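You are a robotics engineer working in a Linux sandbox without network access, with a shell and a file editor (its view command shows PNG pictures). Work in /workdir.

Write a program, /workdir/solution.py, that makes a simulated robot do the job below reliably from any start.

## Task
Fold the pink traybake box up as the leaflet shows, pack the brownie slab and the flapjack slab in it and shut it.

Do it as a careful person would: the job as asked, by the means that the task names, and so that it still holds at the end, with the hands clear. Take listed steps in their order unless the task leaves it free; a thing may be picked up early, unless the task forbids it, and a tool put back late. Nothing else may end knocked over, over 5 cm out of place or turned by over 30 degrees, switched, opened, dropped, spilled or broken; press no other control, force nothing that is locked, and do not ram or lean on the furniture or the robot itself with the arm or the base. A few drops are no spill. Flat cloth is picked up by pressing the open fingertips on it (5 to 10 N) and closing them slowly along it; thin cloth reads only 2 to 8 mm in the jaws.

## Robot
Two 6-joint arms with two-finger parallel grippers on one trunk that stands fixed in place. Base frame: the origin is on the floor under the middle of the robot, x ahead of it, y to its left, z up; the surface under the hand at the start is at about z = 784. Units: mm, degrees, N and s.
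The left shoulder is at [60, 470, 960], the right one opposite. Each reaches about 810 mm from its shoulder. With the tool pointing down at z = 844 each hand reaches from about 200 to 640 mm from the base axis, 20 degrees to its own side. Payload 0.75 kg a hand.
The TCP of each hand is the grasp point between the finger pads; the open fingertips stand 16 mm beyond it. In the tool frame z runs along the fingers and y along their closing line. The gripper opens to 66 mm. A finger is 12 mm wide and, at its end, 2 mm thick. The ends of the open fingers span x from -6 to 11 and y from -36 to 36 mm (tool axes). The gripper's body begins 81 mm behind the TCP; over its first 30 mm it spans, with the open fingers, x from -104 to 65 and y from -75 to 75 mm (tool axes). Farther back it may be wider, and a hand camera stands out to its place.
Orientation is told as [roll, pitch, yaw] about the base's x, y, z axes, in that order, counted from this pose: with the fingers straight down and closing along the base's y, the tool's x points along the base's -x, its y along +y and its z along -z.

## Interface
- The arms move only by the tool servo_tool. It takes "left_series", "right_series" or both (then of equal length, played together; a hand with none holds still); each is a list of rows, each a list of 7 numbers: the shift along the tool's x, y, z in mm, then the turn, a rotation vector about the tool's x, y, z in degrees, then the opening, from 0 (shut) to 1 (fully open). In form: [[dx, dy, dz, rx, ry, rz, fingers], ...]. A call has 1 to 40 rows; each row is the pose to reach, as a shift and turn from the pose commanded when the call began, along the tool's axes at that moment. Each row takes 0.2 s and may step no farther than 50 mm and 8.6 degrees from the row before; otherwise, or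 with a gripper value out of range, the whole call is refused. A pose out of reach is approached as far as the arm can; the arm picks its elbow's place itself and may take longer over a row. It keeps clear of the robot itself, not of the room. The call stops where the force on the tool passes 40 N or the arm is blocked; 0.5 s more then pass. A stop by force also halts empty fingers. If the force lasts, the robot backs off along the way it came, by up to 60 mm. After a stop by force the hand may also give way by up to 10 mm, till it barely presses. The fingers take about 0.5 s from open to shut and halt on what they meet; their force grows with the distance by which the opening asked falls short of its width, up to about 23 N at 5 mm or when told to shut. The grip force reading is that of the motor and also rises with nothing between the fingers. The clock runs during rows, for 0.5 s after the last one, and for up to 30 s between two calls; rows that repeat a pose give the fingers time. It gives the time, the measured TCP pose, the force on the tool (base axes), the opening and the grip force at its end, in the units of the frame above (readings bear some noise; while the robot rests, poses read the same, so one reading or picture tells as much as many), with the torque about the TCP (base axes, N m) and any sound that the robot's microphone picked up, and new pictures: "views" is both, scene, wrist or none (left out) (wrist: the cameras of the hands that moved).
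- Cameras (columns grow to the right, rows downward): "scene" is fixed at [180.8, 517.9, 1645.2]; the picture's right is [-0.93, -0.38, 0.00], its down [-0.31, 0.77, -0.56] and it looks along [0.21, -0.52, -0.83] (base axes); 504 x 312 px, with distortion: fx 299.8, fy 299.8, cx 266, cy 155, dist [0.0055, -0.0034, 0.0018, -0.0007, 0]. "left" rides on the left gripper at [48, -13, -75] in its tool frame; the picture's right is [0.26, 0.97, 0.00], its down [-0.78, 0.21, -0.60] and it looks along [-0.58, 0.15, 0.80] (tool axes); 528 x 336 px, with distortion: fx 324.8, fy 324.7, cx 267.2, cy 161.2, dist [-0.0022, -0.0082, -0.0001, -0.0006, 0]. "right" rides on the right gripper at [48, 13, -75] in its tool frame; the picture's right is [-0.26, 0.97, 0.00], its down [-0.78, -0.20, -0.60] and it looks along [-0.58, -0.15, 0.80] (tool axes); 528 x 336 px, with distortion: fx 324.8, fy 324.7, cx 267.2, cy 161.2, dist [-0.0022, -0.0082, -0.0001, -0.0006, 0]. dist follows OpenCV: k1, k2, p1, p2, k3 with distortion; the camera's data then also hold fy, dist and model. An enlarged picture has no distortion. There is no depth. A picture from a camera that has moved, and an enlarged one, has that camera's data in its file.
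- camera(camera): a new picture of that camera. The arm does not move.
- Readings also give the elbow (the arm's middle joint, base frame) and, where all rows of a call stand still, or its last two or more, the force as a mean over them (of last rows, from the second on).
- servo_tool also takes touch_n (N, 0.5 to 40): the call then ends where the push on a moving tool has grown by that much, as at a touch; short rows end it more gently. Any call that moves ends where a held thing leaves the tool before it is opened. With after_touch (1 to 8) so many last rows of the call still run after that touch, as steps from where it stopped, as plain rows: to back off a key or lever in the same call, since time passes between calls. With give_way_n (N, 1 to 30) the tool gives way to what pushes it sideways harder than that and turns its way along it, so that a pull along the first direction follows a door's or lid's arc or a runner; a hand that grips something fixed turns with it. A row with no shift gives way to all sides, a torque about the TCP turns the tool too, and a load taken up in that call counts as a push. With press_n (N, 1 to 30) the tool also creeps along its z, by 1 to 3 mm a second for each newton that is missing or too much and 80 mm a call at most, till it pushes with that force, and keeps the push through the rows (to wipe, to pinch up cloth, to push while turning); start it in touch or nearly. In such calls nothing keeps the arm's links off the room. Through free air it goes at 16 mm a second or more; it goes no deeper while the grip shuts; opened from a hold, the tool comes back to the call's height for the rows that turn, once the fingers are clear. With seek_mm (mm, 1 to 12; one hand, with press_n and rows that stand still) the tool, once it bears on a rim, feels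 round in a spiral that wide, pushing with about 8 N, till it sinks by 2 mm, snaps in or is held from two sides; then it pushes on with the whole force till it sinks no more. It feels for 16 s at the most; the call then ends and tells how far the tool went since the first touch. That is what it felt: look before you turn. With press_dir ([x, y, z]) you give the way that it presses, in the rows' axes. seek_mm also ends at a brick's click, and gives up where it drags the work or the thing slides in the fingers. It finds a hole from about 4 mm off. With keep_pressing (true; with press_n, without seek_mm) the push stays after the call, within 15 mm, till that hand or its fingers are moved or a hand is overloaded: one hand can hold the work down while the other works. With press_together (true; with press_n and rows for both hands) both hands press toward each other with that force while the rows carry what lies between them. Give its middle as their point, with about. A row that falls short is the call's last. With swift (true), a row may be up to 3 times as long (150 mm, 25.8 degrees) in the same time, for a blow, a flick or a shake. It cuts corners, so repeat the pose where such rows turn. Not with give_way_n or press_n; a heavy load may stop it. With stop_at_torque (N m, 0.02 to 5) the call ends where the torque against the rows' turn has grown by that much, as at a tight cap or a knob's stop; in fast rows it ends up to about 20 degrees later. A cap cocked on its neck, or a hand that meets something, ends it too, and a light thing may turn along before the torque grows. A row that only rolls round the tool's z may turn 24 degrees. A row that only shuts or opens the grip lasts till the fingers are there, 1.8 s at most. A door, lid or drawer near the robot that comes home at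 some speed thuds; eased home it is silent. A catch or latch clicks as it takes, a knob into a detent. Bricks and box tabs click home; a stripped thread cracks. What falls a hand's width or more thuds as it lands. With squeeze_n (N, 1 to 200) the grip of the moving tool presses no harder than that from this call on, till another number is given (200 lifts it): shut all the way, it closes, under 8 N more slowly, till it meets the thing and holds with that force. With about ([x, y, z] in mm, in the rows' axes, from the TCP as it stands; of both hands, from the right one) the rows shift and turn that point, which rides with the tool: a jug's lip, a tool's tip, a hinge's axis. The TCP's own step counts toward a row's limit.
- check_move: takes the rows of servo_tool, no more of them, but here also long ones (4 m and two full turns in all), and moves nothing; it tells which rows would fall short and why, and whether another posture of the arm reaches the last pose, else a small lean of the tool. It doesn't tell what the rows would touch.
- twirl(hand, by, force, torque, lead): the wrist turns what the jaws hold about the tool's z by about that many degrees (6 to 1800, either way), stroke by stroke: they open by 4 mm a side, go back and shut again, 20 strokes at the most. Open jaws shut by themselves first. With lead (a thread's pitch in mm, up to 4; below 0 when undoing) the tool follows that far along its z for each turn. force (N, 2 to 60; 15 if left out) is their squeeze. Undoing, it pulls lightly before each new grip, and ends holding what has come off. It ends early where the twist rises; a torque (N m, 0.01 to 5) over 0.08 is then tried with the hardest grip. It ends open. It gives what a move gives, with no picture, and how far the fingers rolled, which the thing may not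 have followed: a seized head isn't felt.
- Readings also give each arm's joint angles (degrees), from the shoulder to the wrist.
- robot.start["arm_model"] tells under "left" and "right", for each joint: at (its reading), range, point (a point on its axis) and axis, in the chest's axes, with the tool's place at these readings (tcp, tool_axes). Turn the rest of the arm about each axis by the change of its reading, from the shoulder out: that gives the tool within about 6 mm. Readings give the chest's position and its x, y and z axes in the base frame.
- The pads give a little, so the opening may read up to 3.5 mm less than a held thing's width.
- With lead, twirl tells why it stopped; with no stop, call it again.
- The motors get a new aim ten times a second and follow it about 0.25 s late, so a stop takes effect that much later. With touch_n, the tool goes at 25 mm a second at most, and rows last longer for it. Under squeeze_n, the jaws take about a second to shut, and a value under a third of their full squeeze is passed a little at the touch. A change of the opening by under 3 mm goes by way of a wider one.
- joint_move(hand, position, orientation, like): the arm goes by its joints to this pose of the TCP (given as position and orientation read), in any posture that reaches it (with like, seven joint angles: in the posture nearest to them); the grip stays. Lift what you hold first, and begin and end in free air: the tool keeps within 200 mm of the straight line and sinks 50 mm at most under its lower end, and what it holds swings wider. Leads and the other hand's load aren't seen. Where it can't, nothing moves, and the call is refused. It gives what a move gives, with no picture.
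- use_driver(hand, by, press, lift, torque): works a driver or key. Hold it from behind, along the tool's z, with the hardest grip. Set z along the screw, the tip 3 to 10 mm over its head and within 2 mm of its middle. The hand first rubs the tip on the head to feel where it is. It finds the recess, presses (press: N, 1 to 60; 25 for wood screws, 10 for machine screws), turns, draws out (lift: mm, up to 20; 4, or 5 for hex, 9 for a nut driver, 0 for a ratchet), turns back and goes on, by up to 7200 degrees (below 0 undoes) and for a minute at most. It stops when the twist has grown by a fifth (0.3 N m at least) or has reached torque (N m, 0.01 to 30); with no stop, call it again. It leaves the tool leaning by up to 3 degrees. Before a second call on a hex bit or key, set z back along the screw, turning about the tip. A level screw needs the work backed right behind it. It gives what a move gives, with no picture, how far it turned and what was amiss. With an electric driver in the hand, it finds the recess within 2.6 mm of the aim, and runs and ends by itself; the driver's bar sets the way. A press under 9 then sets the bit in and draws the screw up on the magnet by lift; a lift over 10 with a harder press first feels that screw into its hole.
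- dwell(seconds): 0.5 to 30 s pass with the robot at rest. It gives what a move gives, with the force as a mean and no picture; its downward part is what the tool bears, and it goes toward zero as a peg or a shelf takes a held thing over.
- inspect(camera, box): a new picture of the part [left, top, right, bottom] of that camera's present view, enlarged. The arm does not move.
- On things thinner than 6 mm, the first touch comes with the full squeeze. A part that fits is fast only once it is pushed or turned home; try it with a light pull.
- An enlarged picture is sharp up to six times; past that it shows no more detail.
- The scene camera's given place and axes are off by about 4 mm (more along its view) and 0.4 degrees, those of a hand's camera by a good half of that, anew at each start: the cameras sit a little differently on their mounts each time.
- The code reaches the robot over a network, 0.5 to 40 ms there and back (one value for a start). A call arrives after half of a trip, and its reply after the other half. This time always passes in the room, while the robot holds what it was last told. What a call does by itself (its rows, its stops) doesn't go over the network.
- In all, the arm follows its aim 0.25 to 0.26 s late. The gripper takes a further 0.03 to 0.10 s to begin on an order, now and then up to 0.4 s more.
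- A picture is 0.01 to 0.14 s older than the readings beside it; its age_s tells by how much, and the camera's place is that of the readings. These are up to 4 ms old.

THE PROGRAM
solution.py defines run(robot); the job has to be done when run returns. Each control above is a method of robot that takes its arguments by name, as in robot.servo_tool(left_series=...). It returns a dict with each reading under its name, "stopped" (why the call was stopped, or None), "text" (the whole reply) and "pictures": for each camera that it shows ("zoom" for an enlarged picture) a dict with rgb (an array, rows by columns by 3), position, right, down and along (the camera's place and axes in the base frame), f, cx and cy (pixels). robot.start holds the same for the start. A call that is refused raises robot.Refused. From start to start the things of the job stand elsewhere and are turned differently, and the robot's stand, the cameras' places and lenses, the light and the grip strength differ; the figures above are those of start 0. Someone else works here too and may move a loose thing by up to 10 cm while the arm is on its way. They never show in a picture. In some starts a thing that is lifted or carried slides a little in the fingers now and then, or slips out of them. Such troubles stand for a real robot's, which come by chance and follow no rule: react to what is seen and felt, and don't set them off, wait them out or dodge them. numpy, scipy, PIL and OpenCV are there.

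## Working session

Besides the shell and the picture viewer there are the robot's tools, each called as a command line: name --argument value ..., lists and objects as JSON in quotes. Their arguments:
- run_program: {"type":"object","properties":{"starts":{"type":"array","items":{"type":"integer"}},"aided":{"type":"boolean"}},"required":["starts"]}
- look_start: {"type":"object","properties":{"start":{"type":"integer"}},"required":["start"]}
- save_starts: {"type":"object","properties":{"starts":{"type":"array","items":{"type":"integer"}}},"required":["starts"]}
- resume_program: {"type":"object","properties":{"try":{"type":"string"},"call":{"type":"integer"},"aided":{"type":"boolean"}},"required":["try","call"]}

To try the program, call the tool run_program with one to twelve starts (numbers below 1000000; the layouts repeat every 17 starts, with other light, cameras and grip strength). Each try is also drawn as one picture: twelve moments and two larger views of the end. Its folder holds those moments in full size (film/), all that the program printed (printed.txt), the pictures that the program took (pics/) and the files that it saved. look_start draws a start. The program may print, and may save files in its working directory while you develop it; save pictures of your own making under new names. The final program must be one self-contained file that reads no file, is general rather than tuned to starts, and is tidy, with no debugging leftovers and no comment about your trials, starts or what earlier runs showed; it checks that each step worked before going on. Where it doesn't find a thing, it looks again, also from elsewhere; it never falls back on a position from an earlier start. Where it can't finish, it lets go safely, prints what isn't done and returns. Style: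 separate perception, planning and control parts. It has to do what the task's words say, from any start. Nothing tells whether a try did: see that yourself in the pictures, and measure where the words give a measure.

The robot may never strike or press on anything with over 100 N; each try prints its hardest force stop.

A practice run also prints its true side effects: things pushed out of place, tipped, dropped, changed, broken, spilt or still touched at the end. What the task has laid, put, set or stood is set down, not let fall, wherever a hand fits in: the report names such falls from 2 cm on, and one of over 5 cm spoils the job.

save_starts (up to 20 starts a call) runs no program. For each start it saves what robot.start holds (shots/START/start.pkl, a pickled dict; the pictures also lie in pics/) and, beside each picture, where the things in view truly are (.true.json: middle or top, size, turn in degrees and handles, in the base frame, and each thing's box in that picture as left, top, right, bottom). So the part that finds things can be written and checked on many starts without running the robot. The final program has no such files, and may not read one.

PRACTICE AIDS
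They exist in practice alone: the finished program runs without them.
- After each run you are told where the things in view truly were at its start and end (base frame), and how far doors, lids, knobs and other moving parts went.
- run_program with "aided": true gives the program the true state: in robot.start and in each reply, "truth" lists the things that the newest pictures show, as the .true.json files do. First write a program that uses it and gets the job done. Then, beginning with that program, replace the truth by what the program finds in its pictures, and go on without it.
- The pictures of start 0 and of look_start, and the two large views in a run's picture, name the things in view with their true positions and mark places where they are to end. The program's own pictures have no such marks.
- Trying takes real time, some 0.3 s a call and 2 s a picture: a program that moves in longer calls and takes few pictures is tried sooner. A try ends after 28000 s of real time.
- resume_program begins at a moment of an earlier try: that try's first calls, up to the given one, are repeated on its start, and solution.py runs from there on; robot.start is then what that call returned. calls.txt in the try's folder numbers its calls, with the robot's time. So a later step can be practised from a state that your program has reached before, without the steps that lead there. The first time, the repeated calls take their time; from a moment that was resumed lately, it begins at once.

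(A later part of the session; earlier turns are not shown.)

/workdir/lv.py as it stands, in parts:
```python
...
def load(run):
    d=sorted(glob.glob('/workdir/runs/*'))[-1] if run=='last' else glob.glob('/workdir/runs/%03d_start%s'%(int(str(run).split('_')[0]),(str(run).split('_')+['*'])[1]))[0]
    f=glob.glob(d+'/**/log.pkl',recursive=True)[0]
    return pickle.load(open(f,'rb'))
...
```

run_program --starts '[51,53,54,55,58,61,62,67]'

```text
start 51: the program ran to its end; ended at 1116 s after 579 calls; force stops 0; side effects: none; picture: runs/050_start51/film.png
truly, at the start (base frame, mm): pink traybake box middle [486.0, 55.0, 785.0], turned 19.0 degrees; brownie slab middle [382.0, -228.0, 793.0], turned 172.0 degrees; pink traybake box inside top [486.0, 57.0, 787.0], turned 19.0 degrees; flapjack slab middle [531.0, -239.0, 793.0], turned -131.0 degrees; pink traybake box left back ear middle [348.0, 115.0, 785.0], turned to 0.0 degrees (shut 90.0, open 0.0); pink traybake box left front ear middle [416.0, -79.0, 785.0], turned to -0.0 degrees (shut 90.0, open 0.0); pink traybake box left side middle [381.0, 18.0, 785.0], turned to -0.0 degrees (shut 90.0, open 0.0); pink traybake box left lid wing middle [323.0, 221.0, 785.0], turned to 0.0 degrees (shut 90.0, open 0.0); pink traybake box inner wall middle [543.0, -107.0, 785.0], turned to -0.0 degrees (shut 90.0, open 0.0); pink traybake box back wall middle [451.0, 155.0, 785.0], turned to -0.0 degrees (shut 90.0, open 0.0); pink traybake box wall top middle [532.0, -76.0, 785.0], turned to -0.0 degrees (shut 90.0, open 0.0); pink traybake box front wall middle [522.0, -45.0, 785.0], turned to -0.0 degrees (shut 90.0, open 0.0); pink traybake box lid middle [418.0, 251.0, 785.0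], turned to 0.0 degrees (shut 90.0, open 0.0); pink traybake box lid flap middle [386.0, 341.0, 785.0], turned to 0.0 degrees (shut 90.0, open 0.0); pink traybake box right back ear middle [557.0, 189.0, 785.0], turned to 0.0 degrees (shut 90.0, open 0.0); pink traybake box right side middle [591.0, 92.0, 785.0], turned to -0.0 degrees (shut 90.0, open 0.0)
truly, at the end (base frame, mm): pink traybake box middle [410.0, -31.0, 785.0], turned 0.0 degrees; pink traybake box wall top middle [410.0, -105.0, 845.0], turned to 79.8 degrees (shut 90.0, open 0.0); pink traybake box left front ear middle [358.0, -104.0, 815.0], turned to 89.6 degrees (shut 90.0, open 0.0); pink traybake box front wall middle [410.0, -108.0, 815.0], turned to 89.6 degrees (shut 90.0, open 0.0); pink traybake box inner wall middle [410.0, -101.0, 816.0], turned to 99.4 degrees (shut 90.0, open 0.0); pink traybake box lid flap middle [410.0, -96.0, 813.0], turned to 85.4 degrees (shut 90.0, open 0.0); pink traybake box left back ear middle [359.0, 43.0, 815.0], turned to 89.5 degrees (shut 90.0, open 0.0); pink traybake box back wall middle [411.0, 47.0, 815.0], turned to 88.0 degrees (shut 90.0, open 0.0); pink traybake box lid middle [410.0, -24.0, 841.0], turned to 94.5 degrees (shut 90.0, open 0.0)
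truly, parts that move: pink traybake box left back ear turns from 90 (shut) to 0 (open) degrees: 0 at the start, -27.9 to 147 on the way, 89.5 at the end; pink traybake box left front ear turns from 90 (shut) to 0 (open) degrees: -0 at the start, -27.9 to 146.3 on the way, 89.6 at the end; pink traybake box left side turns from 90 (shut) to 0 (open) degrees: -0 at the start, -0 to 146.9 on the way, 89.7 at the end; pink traybake box left lid wing turns from 90 (shut) to 0 (open) degrees: 0 at the start, 0 to 156.9 on the way, 93.4 at the end; pink traybake box inner wall turns from 90 (shut) to 0 (open) degrees: -0 at the start, -0 to 107.3 on the way, 99.4 at the end; pink traybake box back wall turns from 90 (shut) to 0 (open) degrees: -0 at the start, -0.4 to 90.4 on the way, 88 at the end; pink traybake box wall top turns from 90 (shut) to 0 (open) degrees: -0 at the start, -0 to 96.3 on the way, 79.8 at the end; pink traybake box front wall turns from 90 (shut) to 0 (open) degrees: -0 at the start, -0.2 to 90.4 on the way, 89.6 at the end
The box is folded, packed and shut.

start 53: the program ran to its end; ended at 1110 s after 569 calls; force stops 0; side effects: none; picture: runs/050_start53/film.png
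truly, at the start (base frame, mm): pink traybake box middle [366.0, 107.0, 785.0], turned 7.0 degrees; brownie slab middle [353.0, -156.0, 793.0], turned 9.0 degrees; pink traybake box inside top [366.0, 109.0, 787.0], turned 7.0 degrees; flapjack slab middle [516.0, -170.0, 793.0], turned -22.0 degrees; pink traybake box inner wall middle [388.0, -63.0, 785.0], turned to -0.0 degrees (shut 90.0, open 0.0); pink traybake box left side middle [256.0, 93.0, 785.0], turned to -0.0 degrees (shut 90.0, open 0.0); pink traybake box wall top middle [384.0, -31.0, 785.0], turned to -0.0 degrees (shut 90.0, open 0.0); pink traybake box left front ear middle [269.0, -9.0, 785.0], turned to -0.0 degrees (shut 90.0, open 0.0); pink traybake box left back ear middle [243.0, 195.0, 785.0], turned to 0.0 degrees (shut 90.0, open 0.0); pink traybake box front wall middle [380.0, 2.0, 785.0], turned to -0.0 degrees (shut 90.0, open 0.0); pink traybake box back wall middle [353.0, 213.0, 785.0], turned to -0.0 degrees (shut 90.0, open 0.0); pink traybake box left lid wing middle [241.0, 304.0, 785.0], turned to 0.0 degrees (shut 90.0, open 0.0); pink traybake box lid middle [340.0, 313.0, 785.0], turned to 0.0 degrees (shut 90.0, open 0.0); pink traybake box right front ear middle [489.0, 20.0, 785.0], turned to -0.0 degrees (shut 90.0, open 0.0); pink traybake box right side middle [476.0, 121.0, 785.0], turned to -0.0 degrees (shut 90.0, open 0.0); pink traybake box right back ear middle [463.0, 223.0, 785.0], turned to 0.0 degrees (shut 90.0, open 0.0)
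truly, at the end (base frame, mm): pink traybake box middle [400.0, -37.0, 785.0], turned 0.0 degrees; bundled apron middle [418.0, 752.0, 844.0], turned -82.0 degrees; pink traybake box wall top middle [400.0, -111.0, 845.0], turned to 80.4 degrees (shut 90.0, open 0.0); pink traybake box front wall middle [400.0, -114.0, 815.0], turned to 89.6 degrees (shut 90.0, open 0.0); pink traybake box inner wall middle [400.0, -107.0, 816.0], turned to 98.8 degrees (shut 90.0, open 0.0); pink traybake box lid flap middle [400.0, -102.0, 813.0], turned to 85.2 degrees (shut 90.0, open 0.0); pink traybake box back wall middle [400.0, 40.0, 815.0], turned to 88.0 degrees (shut 90.0, open 0.0); pink traybake box left back ear middle [348.0, 36.0, 815.0], turned to 89.5 degrees (shut 90.0, open 0.0); pink traybake box lid middle [400.0, -30.0, 841.0], turned to 94.6 degrees (shut 90.0, open 0.0); pink traybake box left side middle [318.0, -37.0, 815.0], turned to 89.7 degrees (shut 90.0, open 0.0)
truly, parts that move: pink traybake box inner wall turns from 90 (shut) to 0 (open) degrees: -0 at the start, -0 to 108.8 on the way, 98.8 at the end; pink traybake box left side turns from 90 (shut) to 0 (open) degrees: -0 at the start, -0 to 147.8 on the way, 89.7 at the end; pink traybake box wall top turns from 90 (shut) to 0 (open) degrees: -0 at the start, -0 to 96.9 on the way, 80.4 at the end; pink traybake box left front ear turns from 90 (shut) to 0 (open) degrees: -0 at the start, -31.3 to 145.9 on the way, 89.6 at the end; pink traybake box left back ear turns from 90 (shut) to 0 (open) degrees: 0 at the start, -31.3 to 146.3 on the way, 89.5 at the end; pink traybake box front wall turns from 90 (shut) to 0 (open) degrees: -0 at the start, -0.2 to 90.4 on the way, 89.6 at the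 end; pink traybake box back wall turns from 90 (shut) to 0 (open) degrees: -0 at the start, -0.3 to 90.4 on the way, 88 at the end; pink traybake box left lid wing turns from 90 (shut) to 0 (open) degrees: 0 at the start, 0 to 157.6 on the way, 93.7 at the end
The box is folded, packed and shut.

start 54: the program ran to its end; ended at 1132 s after 588 calls; force stops 0; side effects: none; picture: runs/050_start54/film.png
truly, at the start (base frame, mm): pink traybake box middle [488.0, 165.0, 785.0], turned 7.0 degrees; brownie slab middle [420.0, -198.0, 793.0], turned -69.0 degrees; pink traybake box inside top [488.0, 167.0, 787.0], turned 7.0 degrees; flapjack slab middle [669.0, -210.0, 793.0], turned -129.0 degrees; pink traybake box left side middle [378.0, 151.0, 785.0], turned to -0.0 degrees (shut 90.0, open 0.0); pink traybake box left back ear middle [365.0, 253.0, 785.0], turned to 0.0 degrees (shut 90.0, open 0.0); pink traybake box left front ear middle [391.0, 50.0, 785.0], turned to -0.0 degrees (shut 90.0, open 0.0); pink traybake box back wall middle [475.0, 271.0, 785.0], turned to -0.0 degrees (shut 90.0, open 0.0); pink traybake box front wall middle [502.0, 60.0, 785.0], turned to -0.0 degrees (shut 90.0, open 0.0); pink traybake box left lid wing middle [364.0, 362.0, 785.0], turned to 0.0 degrees (shut 90.0, open 0.0); pink traybake box wall top middle [506.0, 27.0, 785.0], turned to -0.0 degrees (shut 90.0, open 0.0); pink traybake box inner wall middle [510.0, -5.0, 785.0], turned to 0.0 degrees (shut 90.0, open 0.0); pink traybake box lid middle [463.0, 371.0, 785.0], turned to 0.0 degrees (shut 90.0, open 0.0); pink traybake box right side middle [599.0, 179.0, 785.0], turned to -0.0 degrees (shut 90.0, open 0.0); pink traybake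 box right back ear middle [586.0, 281.0, 785.0], turned to 0.0 degrees (shut 90.0, open 0.0); pink traybake box right front ear middle [611.0, 77.0, 785.0], turned to -0.0 degrees (shut 90.0, open 0.0)
truly, at the end (base frame, mm): pink traybake box middle [409.0, -37.0, 785.0], turned -1.0 degrees; bundled apron middle [468.0, 702.0, 844.0], turned -82.0 degrees; pink traybake box wall top middle [408.0, -110.0, 845.0], turned to 81.7 degrees (shut 90.0, open 0.0); bundled apron middle [470.0, 715.0, 806.0], turned -90.0 degrees; pink traybake box left front ear middle [356.0, -110.0, 815.0], turned to 89.6 degrees (shut 90.0, open 0.0); pink traybake box front wall middle [408.0, -114.0, 815.0], turned to 89.6 degrees (shut 90.0, open 0.0); pink traybake box inner wall middle [408.0, -107.0, 816.0], turned to 97.6 degrees (shut 90.0, open 0.0); pink traybake box lid flap middle [409.0, -102.0, 813.0], turned to 86.0 degrees (shut 90.0, open 0.0); pink traybake box right front ear middle [461.0, -111.0, 815.0], turned to 89.6 degrees (shut 90.0, open 0.0); pink traybake box lid middle [410.0, -30.0, 841.0], turned to 93.9 degrees (shut 90.0, open 0.0); pink traybake box left side middle [328.0, -36.0, 815.0], turned to 89.6 degrees (shut 90.0, open 0.0); pink traybake box back wall middle [410.0, 41.0, 815.0], turned to 88.5 degrees (shut 90.0, open 0.0); pink traybake box left lid wing middle [333.0, -32.0, 819.0], turned to 92.5 degrees (shut 90.0, open 0.0)
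truly, parts that move: pink traybake box left side turns from 90 (shut) to 0 (open) degrees: -0 at the start, -0 to 149.3 on the way, 89.6 at the end; pink traybake box left back ear turns from 90 (shut) to 0 (open) degrees: 0 at the start, -38.2 to 145.9 on the way, 89.5 at the end; pink traybake box left front ear turns from 90 (shut) to 0 (open) degrees: -0 at the start, -38.3 to 146.2 on the way, 89.6 at the end; pink traybake box back wall turns from 90 (shut) to 0 (open) degrees: -0 at the start, -0.5 to 90.4 on the way, 88.5 at the end; pink traybake box front wall turns from 90 (shut) to 0 (open) degrees: -0 at the start, -0.2 to 90.4 on the way, 89.6 at the end; pink traybake box left lid wing turns from 90 (shut) to 0 (open) degrees: 0 at the start, 0 to 155.1 on the way, 92.5 at the end; pink traybake box wall top turns from 90 (shut) to 0 (open) degrees: -0 at the start, -0 to 97.6 on the way, 81.7 at the end; pink traybake box inner wall turns from 90 (shut) to 0 (open) degrees: 0 at the start, 0 to 102 on the way, 97.6 at the end
Trouble while carrying the flapjack: stopped in row 12 (right hand): the held thing left the tool; the commanded pose is now the measured one
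Trouble while trying to pack the flapjack: the flapjack isn't in the jaws
The box is folded, packed and shut.

start 55: the program ran to its end; ended at 1074 s after 548 calls; force stops 0; side effects: none; picture: runs/050_start55/film.png
truly, at the start (base frame, mm): pink traybake box middle [433.0, 104.0, 785.0], turned -10.0 degrees; brownie slab middle [402.0, -182.0, 793.0], turned -17.0 degrees; pink traybake box inside top [434.0, 106.0, 787.0], turned -10.0 degrees; flapjack slab middle [556.0, -166.0, 793.0], turned 112.0 degrees; pink traybake box left side middle [324.0, 124.0, 785.0], turned to -0.0 degrees (shut 90.0, open 0.0); pink traybake box left back ear middle [343.0, 225.0, 785.0], turned to 0.0 degrees (shut 90.0, open 0.0); pink traybake box left front ear middle [306.0, 23.0, 785.0], turned to -0.0 degrees (shut 90.0, open 0.0); pink traybake box back wall middle [453.0, 209.0, 785.0], turned to -0.0 degrees (shut 90.0, open 0.0); pink traybake box front wall middle [414.0, 0.0, 785.0], turned to -0.0 degrees (shut 90.0, open 0.0); pink traybake box wall top middle [408.0, -33.0, 785.0], turned to -0.0 degrees (shut 90.0, open 0.0); pink traybake box inner wall middle [402.0, -65.0, 785.0], turned to -0.0 degrees (shut 90.0, open 0.0); pink traybake box right side middle [543.0, 84.0, 785.0], turned to -0.0 degrees (shut 90.0, open 0.0); pink traybake box left lid wing middle [374.0, 329.0, 785.0], turned to 0.0 degrees (shut 90.0, open 0.0); pink traybake box lid middle [471.0, 308.0, 785.0], turned to 0.0 degrees (shut 90.0, open 0.0); pink traybake box right back ear middle [561.0, 185.0, 785.0], turned to 0.0 degrees (shut 90.0, open 0.0); pink traybake box right front ear middle [524.0, -17.0, 785.0], turned to -0.0 degrees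 (shut 90.0, open 0.0)
truly, at the end (base frame, mm): pink traybake box wall top middle [405.0, -108.0, 845.0], turned to 80.5 degrees (shut 90.0, open 0.0); pink traybake box front wall middle [405.0, -111.0, 815.0], turned to 89.6 degrees (shut 90.0, open 0.0); pink traybake box inner wall middle [406.0, -104.0, 816.0], turned to 98.7 degrees (shut 90.0, open 0.0); pink traybake box lid flap middle [406.0, -100.0, 813.0], turned to 85.3 degrees (shut 90.0, open 0.0); pink traybake box left back ear middle [355.0, 40.0, 815.0], turned to 89.5 degrees (shut 90.0, open 0.0); pink traybake box back wall middle [407.0, 43.0, 815.0], turned to 88.0 degrees (shut 90.0, open 0.0)
truly, parts that move: pink traybake box left side turns from 90 (shut) to 0 (open) degrees: -0 at the start, -0 to 147.3 on the way, 89.7 at the end; pink traybake box left back ear turns from 90 (shut) to 0 (open) degrees: 0 at the start, -29.1 to 146.3 on the way, 89.5 at the end; pink traybake box left front ear turns from 90 (shut) to 0 (open) degrees: -0 at the start, -29.2 to 147.1 on the way, 89.6 at the end; pink traybake box back wall turns from 90 (shut) to 0 (open) degrees: -0 at the start, -0.2 to 90.4 on the way, 88 at the end; pink traybake box front wall turns from 90 (shut) to 0 (open) degrees: -0 at the start, -0.2 to 90.4 on the way, 89.6 at the end; pink traybake box wall top turns from 90 (shut) to 0 (open) degrees: -0 at the start, -0 to 97.4 on the way, 80.5 at the end; pink traybake box inner wall turns from 90 (shut) to 0 (open) degrees: -0 at the start, -0 to 105.2 on the way, 98.7 at the end; pink traybake box right side turns from 90 (shut) to 0 (open) degrees: -0 at the start, -0 to 147.4 on the way, 89.7 at the end
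The box is folded, packed and shut.

start 58: the program ran to its end; ended at 1101 s after 565 calls; force stops 0; side effects: none; picture: runs/050_start58/film.png
truly, at the start (base frame, mm): pink traybake box middle [369.0, 90.0, 785.0], turned -27.0 degrees; brownie slab middle [280.0, -239.0, 793.0], turned -98.0 degrees; pink traybake box inside top [369.0, 91.0, 787.0], turned -27.0 degrees; flapjack slab middle [533.0, -222.0, 793.0], turned -16.0 degrees; pink traybake box left front ear middle [223.0, 48.0, 785.0], turned to -0.0 degrees (shut 90.0, open 0.0); pink traybake box front wall middle [321.0, -5.0, 785.0], turned to -0.0 degrees (shut 90.0, open 0.0); pink traybake box left side middle [269.0, 140.0, 785.0], turned to -0.0 degrees (shut 90.0, open 0.0); pink traybake box wall top middle [306.0, -34.0, 785.0], turned to -0.0 degrees (shut 90.0, open 0.0); pink traybake box inner wall middle [291.0, -63.0, 785.0], turned to -0.0 degrees (shut 90.0, open 0.0); pink traybake box right front ear middle [421.0, -52.0, 785.0], turned to -0.0 degrees (shut 90.0, open 0.0); pink traybake box left back ear middle [316.0, 231.0, 785.0], turned to 0.0 degrees (shut 90.0, open 0.0); pink traybake box back wall middle [417.0, 185.0, 785.0], turned to -0.0 degrees (shut 90.0, open 0.0); pink traybake box right side middle [468.0, 40.0, 785.0], turned to -0.0 degrees (shut 90.0, open 0.0); pink traybake box right back ear middle [514.0, 131.0, 785.0], turned to 0.0 degrees (shut 90.0, open 0.0); pink traybake box left lid wing middle [375.0, 323.0, 785.0], turned to 0.0 degrees (shut 90.0, open 0.0); pink traybake box lid middle [462.0, 275.0, 785.0], turned to 0.0 degrees (shut 90.0, open 0.0)
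truly, at the end (base frame, mm): pink traybake box middle [394.0, -37.0, 785.0], turned 0.0 degrees; bundled apron middle [368.0, 702.0, 844.0], turned -82.0 degrees; bundled apron middle [370.0, 715.0, 806.0], turned -90.0 degrees; pink traybake box wall top middle [395.0, -110.0, 845.0], turned to 82.1 degrees (shut 90.0, open 0.0); pink traybake box front wall middle [395.0, -114.0, 815.0], turned to 89.6 degrees (shut 90.0, open 0.0); pink traybake box inner wall middle [395.0, -107.0, 816.0], turned to 97.1 degrees (shut 90.0, open 0.0); pink traybake box lid flap middle [395.0, -102.0, 813.0], turned to 86.3 degrees (shut 90.0, open 0.0); pink traybake box back wall middle [394.0, 40.0, 815.0], turned to 88.6 degrees (shut 90.0, open 0.0); pink traybake box left back ear middle [342.0, 36.0, 815.0], turned to 89.5 degrees (shut 90.0, open 0.0); pink traybake box lid middle [394.0, -31.0, 841.0], turned to 93.7 degrees (shut 90.0, open 0.0); pink traybake box left side middle [313.0, -37.0, 815.0], turned to 89.6 degrees (shut 90.0, open 0.0)
truly, parts that move: pink traybake box left front ear turns from 90 (shut) to 0 (open) degrees: -0 at the start, -28.3 to 148.4 on the way, 89.6 at the end; pink traybake box front wall turns from 90 (shut) to 0 (open) degrees: -0 at the start, -0.2 to 90.4 on the way, 89.6 at the end; pink traybake box left side turns from 90 (shut) to 0 (open) degrees: -0 at the start, -0 to 147.1 on the way, 89.6 at the end; pink traybake box wall top turns from 90 (shut) to 0 (open) degrees: -0 at the start, -0 to 97 on the way, 82.1 at the end; pink traybake box inner wall turns from 90 (shut) to 0 (open) degrees: -0 at the start, -0 to 110.3 on the way, 97.1 at the end; pink traybake box right front ear turns from 90 (shut) to 0 (open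) degrees: -0 at the start, -27.3 to 153.6 on the way, 89.6 at the end; pink traybake box left back ear turns from 90 (shut) to 0 (open) degrees: 0 at the start, -28.2 to 145.2 on the way, 89.5 at the end; pink traybake box back wall turns from 90 (shut) to 0 (open) degrees: -0 at the start, -0.5 to 90.4 on the way, 88.6 at the end
The box is folded, packed and shut.

start 61: the program ran to its end; ended at 1164 s after 595 calls; force stops 0; side effects: none; picture: runs/050_start61/film.png
truly, at the start (base frame, mm): pink traybake box middle [381.0, -2.0, 785.0], turned 2.0 degrees; brownie slab middle [262.0, -198.0, 793.0], turned 76.0 degrees; pink traybake box inside top [381.0, -1.0, 787.0], turned 2.0 degrees; flapjack slab middle [554.0, -205.0, 793.0], turned -17.0 degrees; pink traybake box back wall middle [377.0, 104.0, 785.0], turned to -0.0 degrees (shut 90.0, open 0.0); pink traybake box left back ear middle [266.0, 96.0, 785.0], turned to 0.0 degrees (shut 90.0, open 0.0); pink traybake box left side middle [270.0, -7.0, 785.0], turned to 0.0 degrees (shut 90.0, open 0.0); pink traybake box lid middle [373.0, 205.0, 785.0], turned to 0.0 degrees (shut 90.0, open 0.0); pink traybake box left lid wing middle [274.0, 204.0, 785.0], turned to 0.0 degrees (shut 90.0, open 0.0); pink traybake box right back ear middle [488.0, 104.0, 785.0], turned to 0.0 degrees (shut 90.0, open 0.0); pink traybake box right side middle [492.0, 2.0, 785.0], turned to -0.0 degrees (shut 90.0, open 0.0); pink traybake box front wall middle [385.0, -109.0, 785.0], turned to 0.0 degrees (shut 90.0, open 0.0); pink traybake box right lid wing middle [472.0, 212.0, 785.0], turned to 0.0 degrees (shut 90.0, open 0.0); pink traybake box left front ear middle [274.0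, -109.0, 785.0], turned to -0.0 degrees (shut 90.0, open 0.0); pink traybake box wall top middle [386.0, -141.0, 785.0], turned to -0.0 degrees (shut 90.0, open 0.0); pink traybake box inner wall middle [388.0, -174.0, 785.0], turned to 0.0 degrees (shut 90.0, open 0.0)
truly, at the end (base frame, mm): pink traybake box middle [400.0, -29.0, 785.0], turned 0.0 degrees; bundled apron middle [368.0, 702.0, 844.0], turned -82.0 degrees; bundled apron middle [370.0, 715.0, 806.0], turned -90.0 degrees; pink traybake box wall top middle [400.0, -103.0, 845.0], turned to 81.1 degrees (shut 90.0, open 0.0); pink traybake box left front ear middle [348.0, -103.0, 815.0], turned to 89.6 degrees (shut 90.0, open 0.0); pink traybake box front wall middle [400.0, -106.0, 815.0], turned to 89.6 degrees (shut 90.0, open 0.0); pink traybake box inner wall middle [400.0, -99.0, 816.0], turned to 98.2 degrees (shut 90.0, open 0.0); pink traybake box lid flap middle [400.0, -95.0, 813.0], turned to 85.2 degrees (shut 90.0, open 0.0); pink traybake box back wall middle [399.0, 48.0, 815.0], turned to 88.0 degrees (shut 90.0, open 0.0); pink traybake box lid middle [400.0, -22.0, 841.0], turned to 94.6 degrees (shut 90.0, open 0.0); pink traybake box left side middle [318.0, -30.0, 815.0], turned to 89.7 degrees (shut 90.0, open 0.0); pink traybake box left lid wing middle [325.0, -25.0, 818.0], turned to 94.9 degrees (shut 90.0, open 0.0)
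truly, parts that move: pink traybake box back wall turns from 90 (shut) to 0 (open) degrees: -0 at the start, -0.8 to 90.4 on the way, 88 at the end; pink traybake box left back ear turns from 90 (shut) to 0 (open) degrees: 0 at the start, -27.9 to 146.6 on the way, 89.5 at the end; pink traybake box left side turns from 90 (shut) to 0 (open) degrees: 0 at the start, 0 to 146.8 on the way, 89.7 at the end; pink traybake box lid turns from 90 (shut) to 0 (open) degrees: 0 at the start, -2.6 to 94.7 on the way, 94.6 at the end; pink traybake box left lid wing turns from 90 (shut) to 0 (open) degrees: 0 at the start, 0 to 159.6 on the way, 94.9 at the end; pink traybake box right back ear turns from 90 (shut) to 0 (open) degrees: 0 at the start, -47.5 to 146.3 on the way, 89.5 at the end; pink traybake box right side turns from 90 (shut) to 0 (open) degrees: -0 at the start, -0 to 151.8 on the way, 89.7 at the end; pink traybake box front wall turns from 90 (shut) to 0 (open) degrees: 0 at the start, -0.2 to 90.4 on the way, 89.6 at the end
The box is folded, packed and shut.

start 62: the program ran to its end; ended at 1125 s after 576 calls; force stops 0; side effects: none; picture: runs/050_start62/film.png
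truly, at the start (base frame, mm): pink traybake box middle [455.0, 19.0, 785.0], turned -4.0 degrees; brownie slab middle [311.0, -239.0, 793.0], turned 87.0 degrees; pink traybake box inside top [455.0, 21.0, 787.0], turned -4.0 degrees; flapjack slab middle [487.0, -265.0, 793.0], turned -16.0 degrees; pink traybake box left side middle [344.0, 28.0, 785.0], turned to -0.0 degrees (shut 90.0, open 0.0); pink traybake box inner wall middle [442.0, -152.0, 785.0], turned to 0.0 degrees (shut 90.0, open 0.0); pink traybake box left back ear middle [352.0, 130.0, 785.0], turned to 0.0 degrees (shut 90.0, open 0.0); pink traybake box left front ear middle [336.0, -75.0, 785.0], turned to -0.0 degrees (shut 90.0, open 0.0); pink traybake box wall top middle [444.0, -120.0, 785.0], turned to -0.0 degrees (shut 90.0, open 0.0); pink traybake box front wall middle [447.0, -87.0, 785.0], turned to -0.0 degrees (shut 90.0, open 0.0); pink traybake box back wall middle [463.0, 125.0, 785.0], turned to -0.0 degrees (shut 90.0, open 0.0); pink traybake box right front ear middle [558.0, -92.0, 785.0], turned to -0.0 degrees (shut 90.0, open 0.0); pink traybake box left lid wing middle [372.0, 237.0, 785.0], turned to 0.0 degrees (shut 90.0, open 0.0); pink traybake box lid middle [471.0, 226.0, 785.0], turned to 0.0 degrees (shut 90.0, open 0.0); pink traybake box right side middle [566.0, 10.0, 785.0], turned to -0.0 degrees (shut 90.0, open 0.0); pink traybake box right back ear middle [574.0, 113.0, 785.0], turned to 0.0 degrees (shut 90.0, open 0.0)
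truly, at the end (base frame, mm): pink traybake box middle [408.0, -38.0, 785.0], turned 1.0 degrees; pink traybake box wall top middle [409.0, -111.0, 845.0], turned to 82.6 degrees (shut 90.0, open 0.0); pink traybake box front wall middle [409.0, -114.0, 815.0], turned to 89.6 degrees (shut 90.0, open 0.0); pink traybake box inner wall middle [409.0, -107.0, 816.0], turned to 96.7 degrees (shut 90.0, open 0.0); pink traybake box lid flap middle [409.0, -103.0, 813.0], turned to 85.3 degrees (shut 90.0, open 0.0); pink traybake box back wall middle [407.0, 40.0, 815.0], turned to 88.0 degrees (shut 90.0, open 0.0); pink traybake box lid middle [408.0, -30.0, 841.0], turned to 94.6 degrees (shut 90.0, open 0.0); pink traybake box left side middle [327.0, -38.0, 815.0], turned to 89.7 degrees (shut 90.0, open 0.0); pink traybake box left back ear middle [355.0, 35.0, 815.0], turned to 89.5 degrees (shut 90.0, open 0.0); pink traybake box left lid wing middle [333.0, -34.0, 818.0], turned to 95.1 degrees (shut 90.0, open 0.0)
truly, parts that move: pink traybake box left side turns from 90 (shut) to 0 (open) degrees: -0 at the start, -0 to 147.1 on the way, 89.7 at the end; pink traybake box inner wall turns from 90 (shut) to 0 (open) degrees: 0 at the start, 0 to 110.3 on the way, 96.7 at the end; pink traybake box left back ear turns from 90 (shut) to 0 (open) degrees: 0 at the start, -28 to 146.3 on the way, 89.5 at the end; pink traybake box left front ear turns from 90 (shut) to 0 (open) degrees: -0 at the start, -28.1 to 143.4 on the way, 89.6 at the end; pink traybake box wall top turns from 90 (shut) to 0 (open) degrees: -0 at the start, -0 to 96.9 on the way, 82.6 at the end; pink traybake box front wall turns from 90 (shut) to 0 (open) degrees: -0 at the start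, -0.2 to 90.4 on the way, 89.6 at the end; pink traybake box back wall turns from 90 (shut) to 0 (open) degrees: -0 at the start, -0.3 to 90.4 on the way, 88 at the end; pink traybake box right front ear turns from 90 (shut) to 0 (open) degrees: -0 at the start, -27.7 to 147.9 on the way, 89.6 at the end
The box is folded, packed and shut.

start 67: the program ran to its end; ended at 1125 s after 593 calls; force stops 0; side effects: none; picture: runs/050_start67/film.png
truly, at the start (base frame, mm): pink traybake box middle [464.0, 130.0, 785.0], turned 36.0 degrees; brownie slab middle [349.0, -106.0, 793.0], turned -64.0 degrees; pink traybake box inside top [463.0, 131.0, 787.0], turned 36.0 degrees; flapjack slab middle [648.0, -100.0, 793.0], turned 64.0 degrees; pink traybake box left back ear middle [314.0, 147.0, 785.0], turned to 0.0 degrees (shut 90.0, open 0.0); pink traybake box left front ear middle [435.0, -18.0, 785.0], turned to -0.0 degrees (shut 90.0, open 0.0); pink traybake box left side middle [374.0, 64.0, 785.0], turned to -0.0 degrees (shut 90.0, open 0.0); pink traybake box back wall middle [401.0, 216.0, 785.0], turned to -0.0 degrees (shut 90.0, open 0.0); pink traybake box left lid wing middle [260.0, 242.0, 785.0], turned to 0.0 degrees (shut 90.0, open 0.0); pink traybake box lid middle [342.0, 297.0, 785.0], turned to -0.0 degrees (shut 90.0, open 0.0); pink traybake box inner wall middle [565.0, -9.0, 785.0], turned to -0.0 degrees (shut 90.0, open 0.0); pink traybake box wall top middle [546.0, 17.0, 785.0], turned to -0.0 degrees (shut 90.0, open 0.0); pink traybake box front wall middle [526.0, 44.0, 785.0], turned to -0.0 degrees (shut 90.0, open 0.0); pink traybake box right back ear middle [493.0, 278.0, 785.0], turned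 to 0.0 degrees (shut 90.0, open 0.0); pink traybake box lid flap middle [285.0, 375.0, 785.0], turned to 0.0 degrees (shut 90.0, open 0.0); pink traybake box right lid wing middle [420.0, 359.0, 785.0], turned to 0.0 degrees (shut 90.0, open 0.0)
truly, at the end (base frame, mm): pink traybake box middle [407.0, -28.0, 785.0], turned 0.0 degrees; pink traybake box wall top middle [406.0, -101.0, 845.0], turned to 81.0 degrees (shut 90.0, open 0.0); pink traybake box left front ear middle [354.0, -101.0, 815.0], turned to 89.6 degrees (shut 90.0, open 0.0); pink traybake box front wall middle [406.0, -105.0, 815.0], turned to 89.6 degrees (shut 90.0, open 0.0); pink traybake box inner wall middle [406.0, -98.0, 816.0], turned to 98.3 degrees (shut 90.0, open 0.0); pink traybake box lid flap middle [406.0, -93.0, 814.0], turned to 85.8 degrees (shut 90.0, open 0.0); pink traybake box left back ear middle [355.0, 46.0, 815.0], turned to 89.5 degrees (shut 90.0, open 0.0); pink traybake box back wall middle [407.0, 50.0, 815.0], turned to 88.0 degrees (shut 90.0, open 0.0); pink traybake box lid middle [407.0, -21.0, 841.0], turned to 94.1 degrees (shut 90.0, open 0.0)
truly, parts that move: pink traybake box left back ear turns from 90 (shut) to 0 (open) degrees: 0 at the start, -27.9 to 147.2 on the way, 89.5 at the end; pink traybake box left front ear turns from 90 (shut) to 0 (open) degrees: -0 at the start, -28 to 146.4 on the way, 89.6 at the end; pink traybake box left side turns from 90 (shut) to 0 (open) degrees: -0 at the start, -0 to 147 on the way, 89.7 at the end; pink traybake box back wall turns from 90 (shut) to 0 (open) degrees: -0 at the start, -0.5 to 90.4 on the way, 88 at the end; pink traybake box left lid wing turns from 90 (shut) to 0 (open) degrees: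 0 at the start, 0 to 157.2 on the way, 93.8 at the end; pink traybake box lid turns from 90 (shut) to 0 (open) degrees: -0 at the start, -2.6 to 94.2 on the way, 94.1 at the end; pink traybake box inner wall turns from 90 (shut) to 0 (open) degrees: -0 at the start, -0 to 108 on the way, 98.3 at the end; pink traybake box wall top turns from 90 (shut) to 0 (open) degrees: -0 at the start, -0 to 96.9 on the way, 81 at the end
The box is folded, packed and shut.
```

View /workdir/runs/050_start54/film.png

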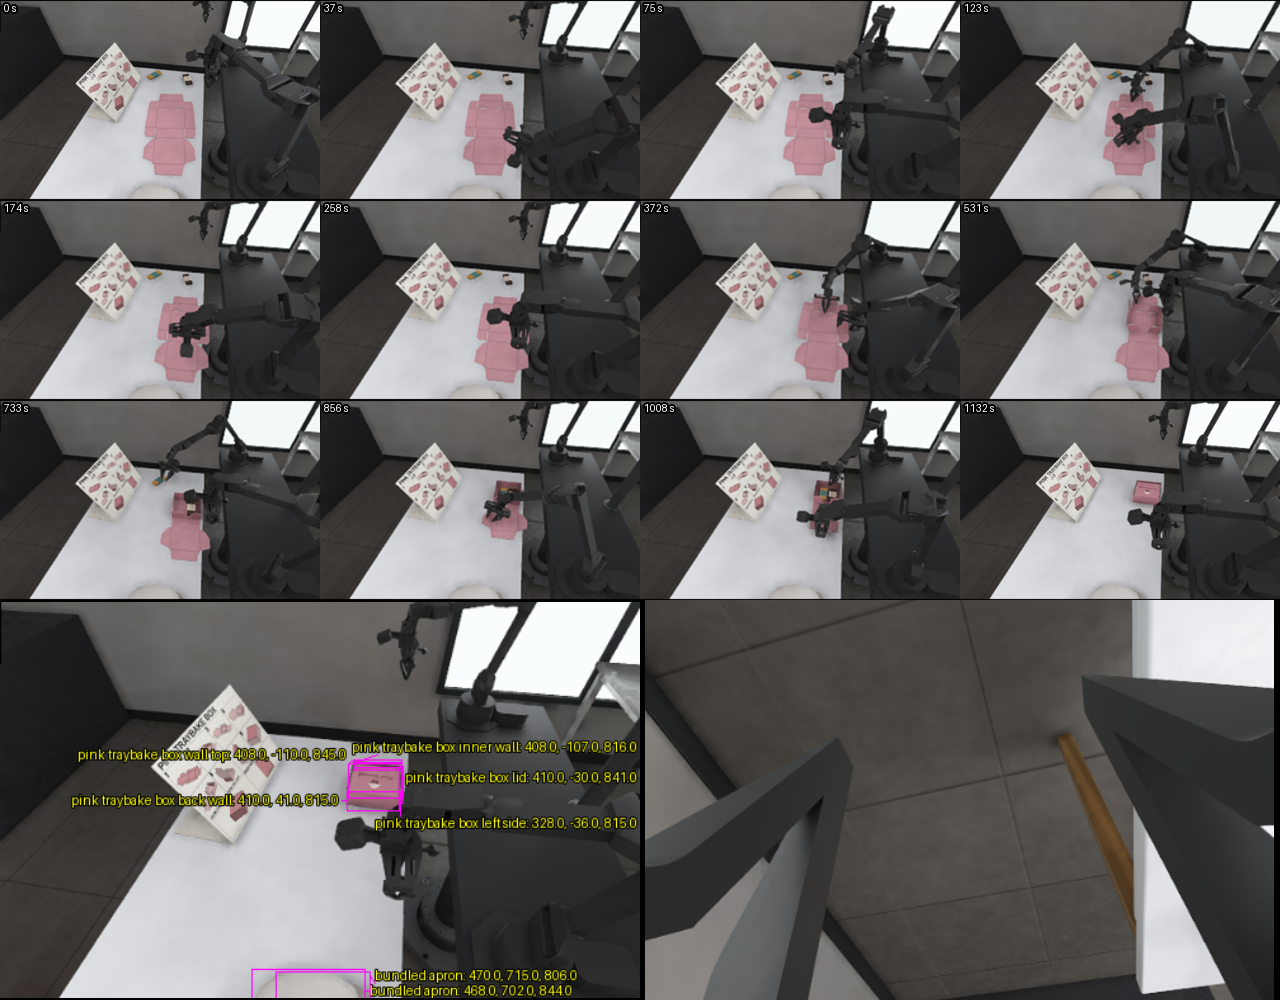

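```bash
cd /workdir && ls runs/050_start54 && ls runs/050_start54/pics | wc -l && cat runs/050_start54/printed.txt && grep -n "left the tool\|stopped" runs/050_start54/calls.txt | head; sed -n 1,5p runs/050_start54/calls.txt
```

```text
calls.txt
film
film.png
pics
printed.txt
solution.py
316
Trouble while carrying the flapjack: stopped in row 12 (right hand): the held thing left the tool; the commanded pose is now the measured one
Trouble while trying to pack the flapjack: the flapjack isn't in the jaws
The box is folded, packed and shut.
1 1.6 s joint_move
2 3.2 s joint_move
3 3.2 s inspect
4 6.4 s servo_tool
5 8.7 s servo_tool
```

```bash
cd /workdir && awk '$2>690 && $2<800' runs/050_start54/calls.txt | tr '\n' ';' | sed 's/ s / /g; s/servo_tool/st/g'; echo; ls runs/050_start54/pics | grep png | tr '\n' ' ' | cut -c1-3000
```

```text
354 691.0 st;355 691.0 camera;356 692.7 st;357 695.6 st;358 696.7 dwell;359 696.7 inspect;360 696.7 camera;361 700.6 st;362 701.8 st;363 701.8 camera;364 703.8 st;365 705.0 st;366 706.5 st;367 707.2 st;368 707.9 st;369 709.8 st;370 711.0 st;371 711.0 camera;372 711.1 inspect;373 711.1 camera;374 711.2 camera;375 711.6 inspect;376 716.3 st;377 716.3 camera;378 717.9 st;379 719.0 st;380 719.0 camera;381 720.7 st;382 723.6 st;383 724.7 dwell;384 724.7 inspect;385 724.7 camera;386 728.0 st;387 730.0 dwell;388 730.7 st;389 731.4 st;390 732.9 st;391 733.6 joint_move;392 736.0 st;393 736.9 st;394 737.6 st;395 739.1 st;396 739.9 joint_move;397 741.6 st;398 743.5 st;399 745.6 st;400 749.0 st;401 749.0 inspect;402 749.0 camera;403 753.1 st;404 753.1 inspect;405 755.1 st;406 756.9 st;407 758.7 st;408 759.8 st;409 759.8 camera;410 761.4 st;411 762.5 st;412 762.5 camera;413 764.2 st;414 767.1 st;415 768.2 dwell;416 768.2 inspect;417 768.3 camera;418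 772.2 st;419 773.3 st;420 773.3 camera;421 775.3 st;422 776.5 st;423 778.1 st;424 779.5 st;425 780.2 st;426 782.2 st;427 783.5 st;428 783.6 camera;429 783.7 inspect;430 783.7 camera;431 783.7 camera;432 786.4 st;433 788.7 st;434 790.2 st;435 790.2 inspect;436 790.3 camera;437 790.3 camera;438 792.3 st;439 794.0 st;440 797.5 st;441 797.5 inspect;442 797.5 camera;443 798.7 st;444 799.4 st;
000_left.png 000_right.png 000_scene.png 003_zoom.png 011_left.png 016_left.png 020_left.png 027_left.png 031_left.png 036_left.png 039_left.png 042_left.png 052_right.png 057_right.png 060_right.png 063_right.png 066_right.png 071_right.png 073_right.png 075_right.png 079_zoom.png 080_zoom.png 082_zoom.png 085_zoom.png 086_left.png 091_zoom.png 092_right.png 096_zoom.png 097_right.png 105_zoom.png 112_left.png 117_left.png 121_left.png 124_left.png 128_left.png 133_left.png 135_left.png 140_left.png 151_right.png 155_right.png 160_right.png 164_right.png 167_right.png 170_right.png 174_right.png 176_right.png 181_zoom.png 182_zoom.png 187_zoom.png 188_left.png 198_zoom.png 199_left.png 201_zoom.png 202_left.png 213_zoom.png 214_left.png 218_zoom.png 219_left.png 229_zoom.png 230_left.png 237_zoom.png 238_left.png 239_right.png 253_zoom.png 254_left.png 264_zoom.png 265_left.png 275_zoom.png 276_left.png 288_zoom.png 289_left.png 294_zoom.png 295_left.png 296_right.png 309_zoom.png 310_left.png 315_zoom.png 316_left.png 317_right.png 330_zoom.png 331_left.png 348_zoom.png 349_left.png 352_zoom.png 353_left.png 364_zoom.png 365_right.png 369_zoom.png 372_zoom.png 373_left.png 390_zoom.png 391_right.png 395_zoom.png 398_right.png 401_right.png 406_zoom.png 407_left.png 410_right.png 418_right.png 419_zoom.png 420_left.png 421_right.png 422_zoom.png 424_right.png 427_right.png 431_zoom.png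 432_left.png 449_zoom.png 450_left.png 452_zoom.png 457_right.png 460_right.png 464_zoom.png 465_left.png 469_right.png 477_right.png 478_zoom.png 479_left.png 480_right.png 484_zoom.png 485_left.png 486_right.png 490_zoom.png 491_left.png 499_zoom.png 500_left.png 510_zoom.png 511_left.png 513_zoom.png 514_left.png 524_zoom.png 525_left.png 529_zoom.png 530_left.png 539_zoom.png 540_left.png 542_zoom.png 543_left.png 544_right.png 557_zoom.png 558_left.png 568_zoom.png 569_left.png 580_zoom.png 581_left.png 584_zoom.png 585_left.png 586_right.png 591_zoom.png 592_left.png 600_zoom.png 601_left.png 610_zoom.png 611_left.png 625_zoom.png 626_left.png 642_zoom.png 643_left.png 
```

```bash
cd /workdir && cat mont.py lv.py
```

```text
import sys,cv2,numpy as np,glob,os
def mont(files,out,cols=3,rot=False,scale=1.0):
    ims=[]
    for f in files:
        im=cv2.imread(f)
        if rot: im=im[::-1,::-1].copy()
        if scale!=1: im=cv2.resize(im,None,fx=scale,fy=scale,interpolation=cv2.INTER_AREA if scale<1 else cv2.INTER_CUBIC)
        cv2.putText(im,os.path.basename(f)[:-4],(3,14),0,0.5,(0,255,255),1)
        ims.append(im)
    H=max(i.shape[0] for i in ims);W=max(i.shape[1] for i in ims)
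    rows=(len(ims)+cols-1)//cols
    o=np.zeros((H*rows,W*cols,3),np.uint8)
    for k,i in enumerate(ims): o[k//cols*H:k//cols*H+i.shape[0],k%cols*W:k%cols*W+i.shape[1]]=i
    cv2.imwrite(out,o)
if __name__=='__main__':
    a=sys.argv[1:]
    rot='-r' in a; a=[x for x in a if x!='-r']
    cols=3;scale=1.0
    for x in list(a):
        if x.startswith('-c'): cols=int(x[2:]); a.remove(x)
        if x.startswith('-s'): scale=float(x[2:]); a.remove(x)
    mont(a,'/workdir/pics/m.png',cols,rot,scale)
"""lv.py RUN [from to] [-cN] [-sS] [-k cam] : montage of logged pictures -> pics/m.png"""
import sys,glob,pickle,cv2,numpy as np
def load(run):
    d=sorted(glob.glob('/workdir/runs/*'))[-1] if run=='last' else glob.glob('/workdir/runs/%03d_start%s'%(int(str(run).split('_')[0]),(str(run).split('_')+['*'])[1]))[0]
    f=glob.glob(d+'/**/log.pkl',recursive=True)[0]
    return pickle.load(open(f,'rb'))
def tile(ims,cols,out='/workdir/pics/m.png'):
    H=max(i.shape[0] for i in ims);W=max(i.shape[1] for i in ims)
    cols=min(cols,len(ims)); rows=(len(ims)+cols-1)//cols
    o=np.zeros((H*rows,W*cols,3),np.uint8)
    for k,i in enumerate(ims): o[k//cols*H:k//cols*H+i.shape[0],k%cols*W:k%cols*W+i.shape[1]]=i
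    cv2.imwrite(out,o[:,:,::-1])
if __name__=='__main__':
    o={x[1]:x[2:] for x in sys.argv[1:] if x.startswith('-')}; a=[x for x in sys.argv[1:] if not x.startswith('-')]
    L=load(a[0]); lo,hi=(int(a[1]),int(a[2])) if len(a)>2 else (0,1e9)
    ims=[]
    for e in L:
        for c,p in (e['r'].get('pictures') or {}).items():
            if lo<=e['n']<=hi and ('k' not in o or c in o['k'].split(',')) and ('t' not in o or any(t in e['tag'] for t in o['t'].split(','))):
                im=p['rgb']
                if 'r' in o and p['position'][2]<1300: im=im[::-1,::-1]
                im=(255*(im/255.)**float(o.get('g',0.8))).astype('uint8')
                s=float(o.get('s',1))
                im=cv2.resize(im,None,fx=s,fy=s,interpolation=cv2.INTER_AREA if s<1 else cv2.INTER_CUBIC)
                cv2.putText(im,'%d %s %s'%(e['n'],c,e['tag']),(3,14),0,0.5,(255,255,0),1); ims.append(im)
    print(len(ims)); tile(ims,int(o.get('c',3)),'/workdir/pics/%s.png'%o.get('o','m'))
```

```bash
cd /workdir && P=runs/050_start54/pics && python3 mont.py $P/422_zoom.png $P/424_right.png $P/427_right.png $P/431_zoom.png $P/452_zoom.png $P/457_right.png $P/460_right.png $P/469_right.png $P/477_right.png -c3 -s0.8
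```

```text
(no output)
```

View /workdir/pics/m.png

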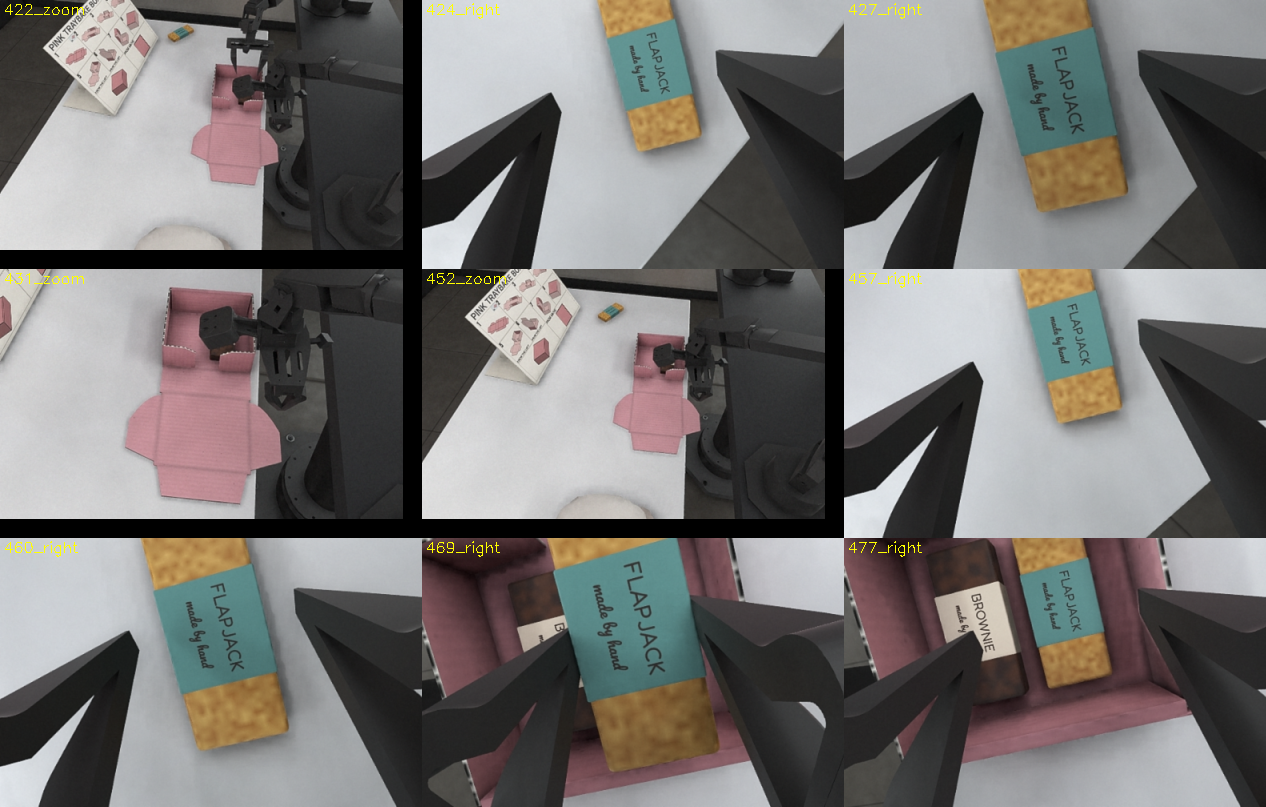

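```bash
cd /workdir
python3 - <<'E'
import lv
for run in ['49_35','49_43','49_23']:
    L=lv.load(run); last=None; o=[]
    for e in L:
        T={t['name']:t for t in e['r'].get('truth') or []}
        a=T.get('pink traybake box wall top'); b=T.get('pink traybake box inner wall')
        if a and b and e['r'].get('pictures') and a['now']>30:
            v=(round(a['now']),round(b['now']))
            if v!=last: o.append('%d:%s:%s'%(e['n'],e['tag'][:6],v)); last=v
    print(run,' '.join(o))
print({k:v for k,v in a.items()})
E
```

```text
49_35 360:lock_f:(80, 99) 477:fold_l:(81, 100) 485:fold_l:(80, 99) 586:raise_:(81, 100) 618:shut:(80, 99)
49_43 344:lock_f:(80, 99) 462:fold_l:(80, 100) 470:fold_l:(79, 100) 559:raise_:(80, 101) 591:shut:(79, 100)
49_23 424:lock_f:(81, 98) 534:fold_l:(81, 99) 543:fold_l:(81, 98) 631:raise_:(81, 99) 663:shut:(81, 98)
{'name': 'pink traybake box wall top', 'centre': [402.0, -103.0, 845.0], 'moves': 'turns', 'axis': [-1.0, 0.0, 0.0], 'pivot': [402.0, -107.0, 844.0], 'now': 80.7, 'shut_open': [90.0, 0.0]}
```

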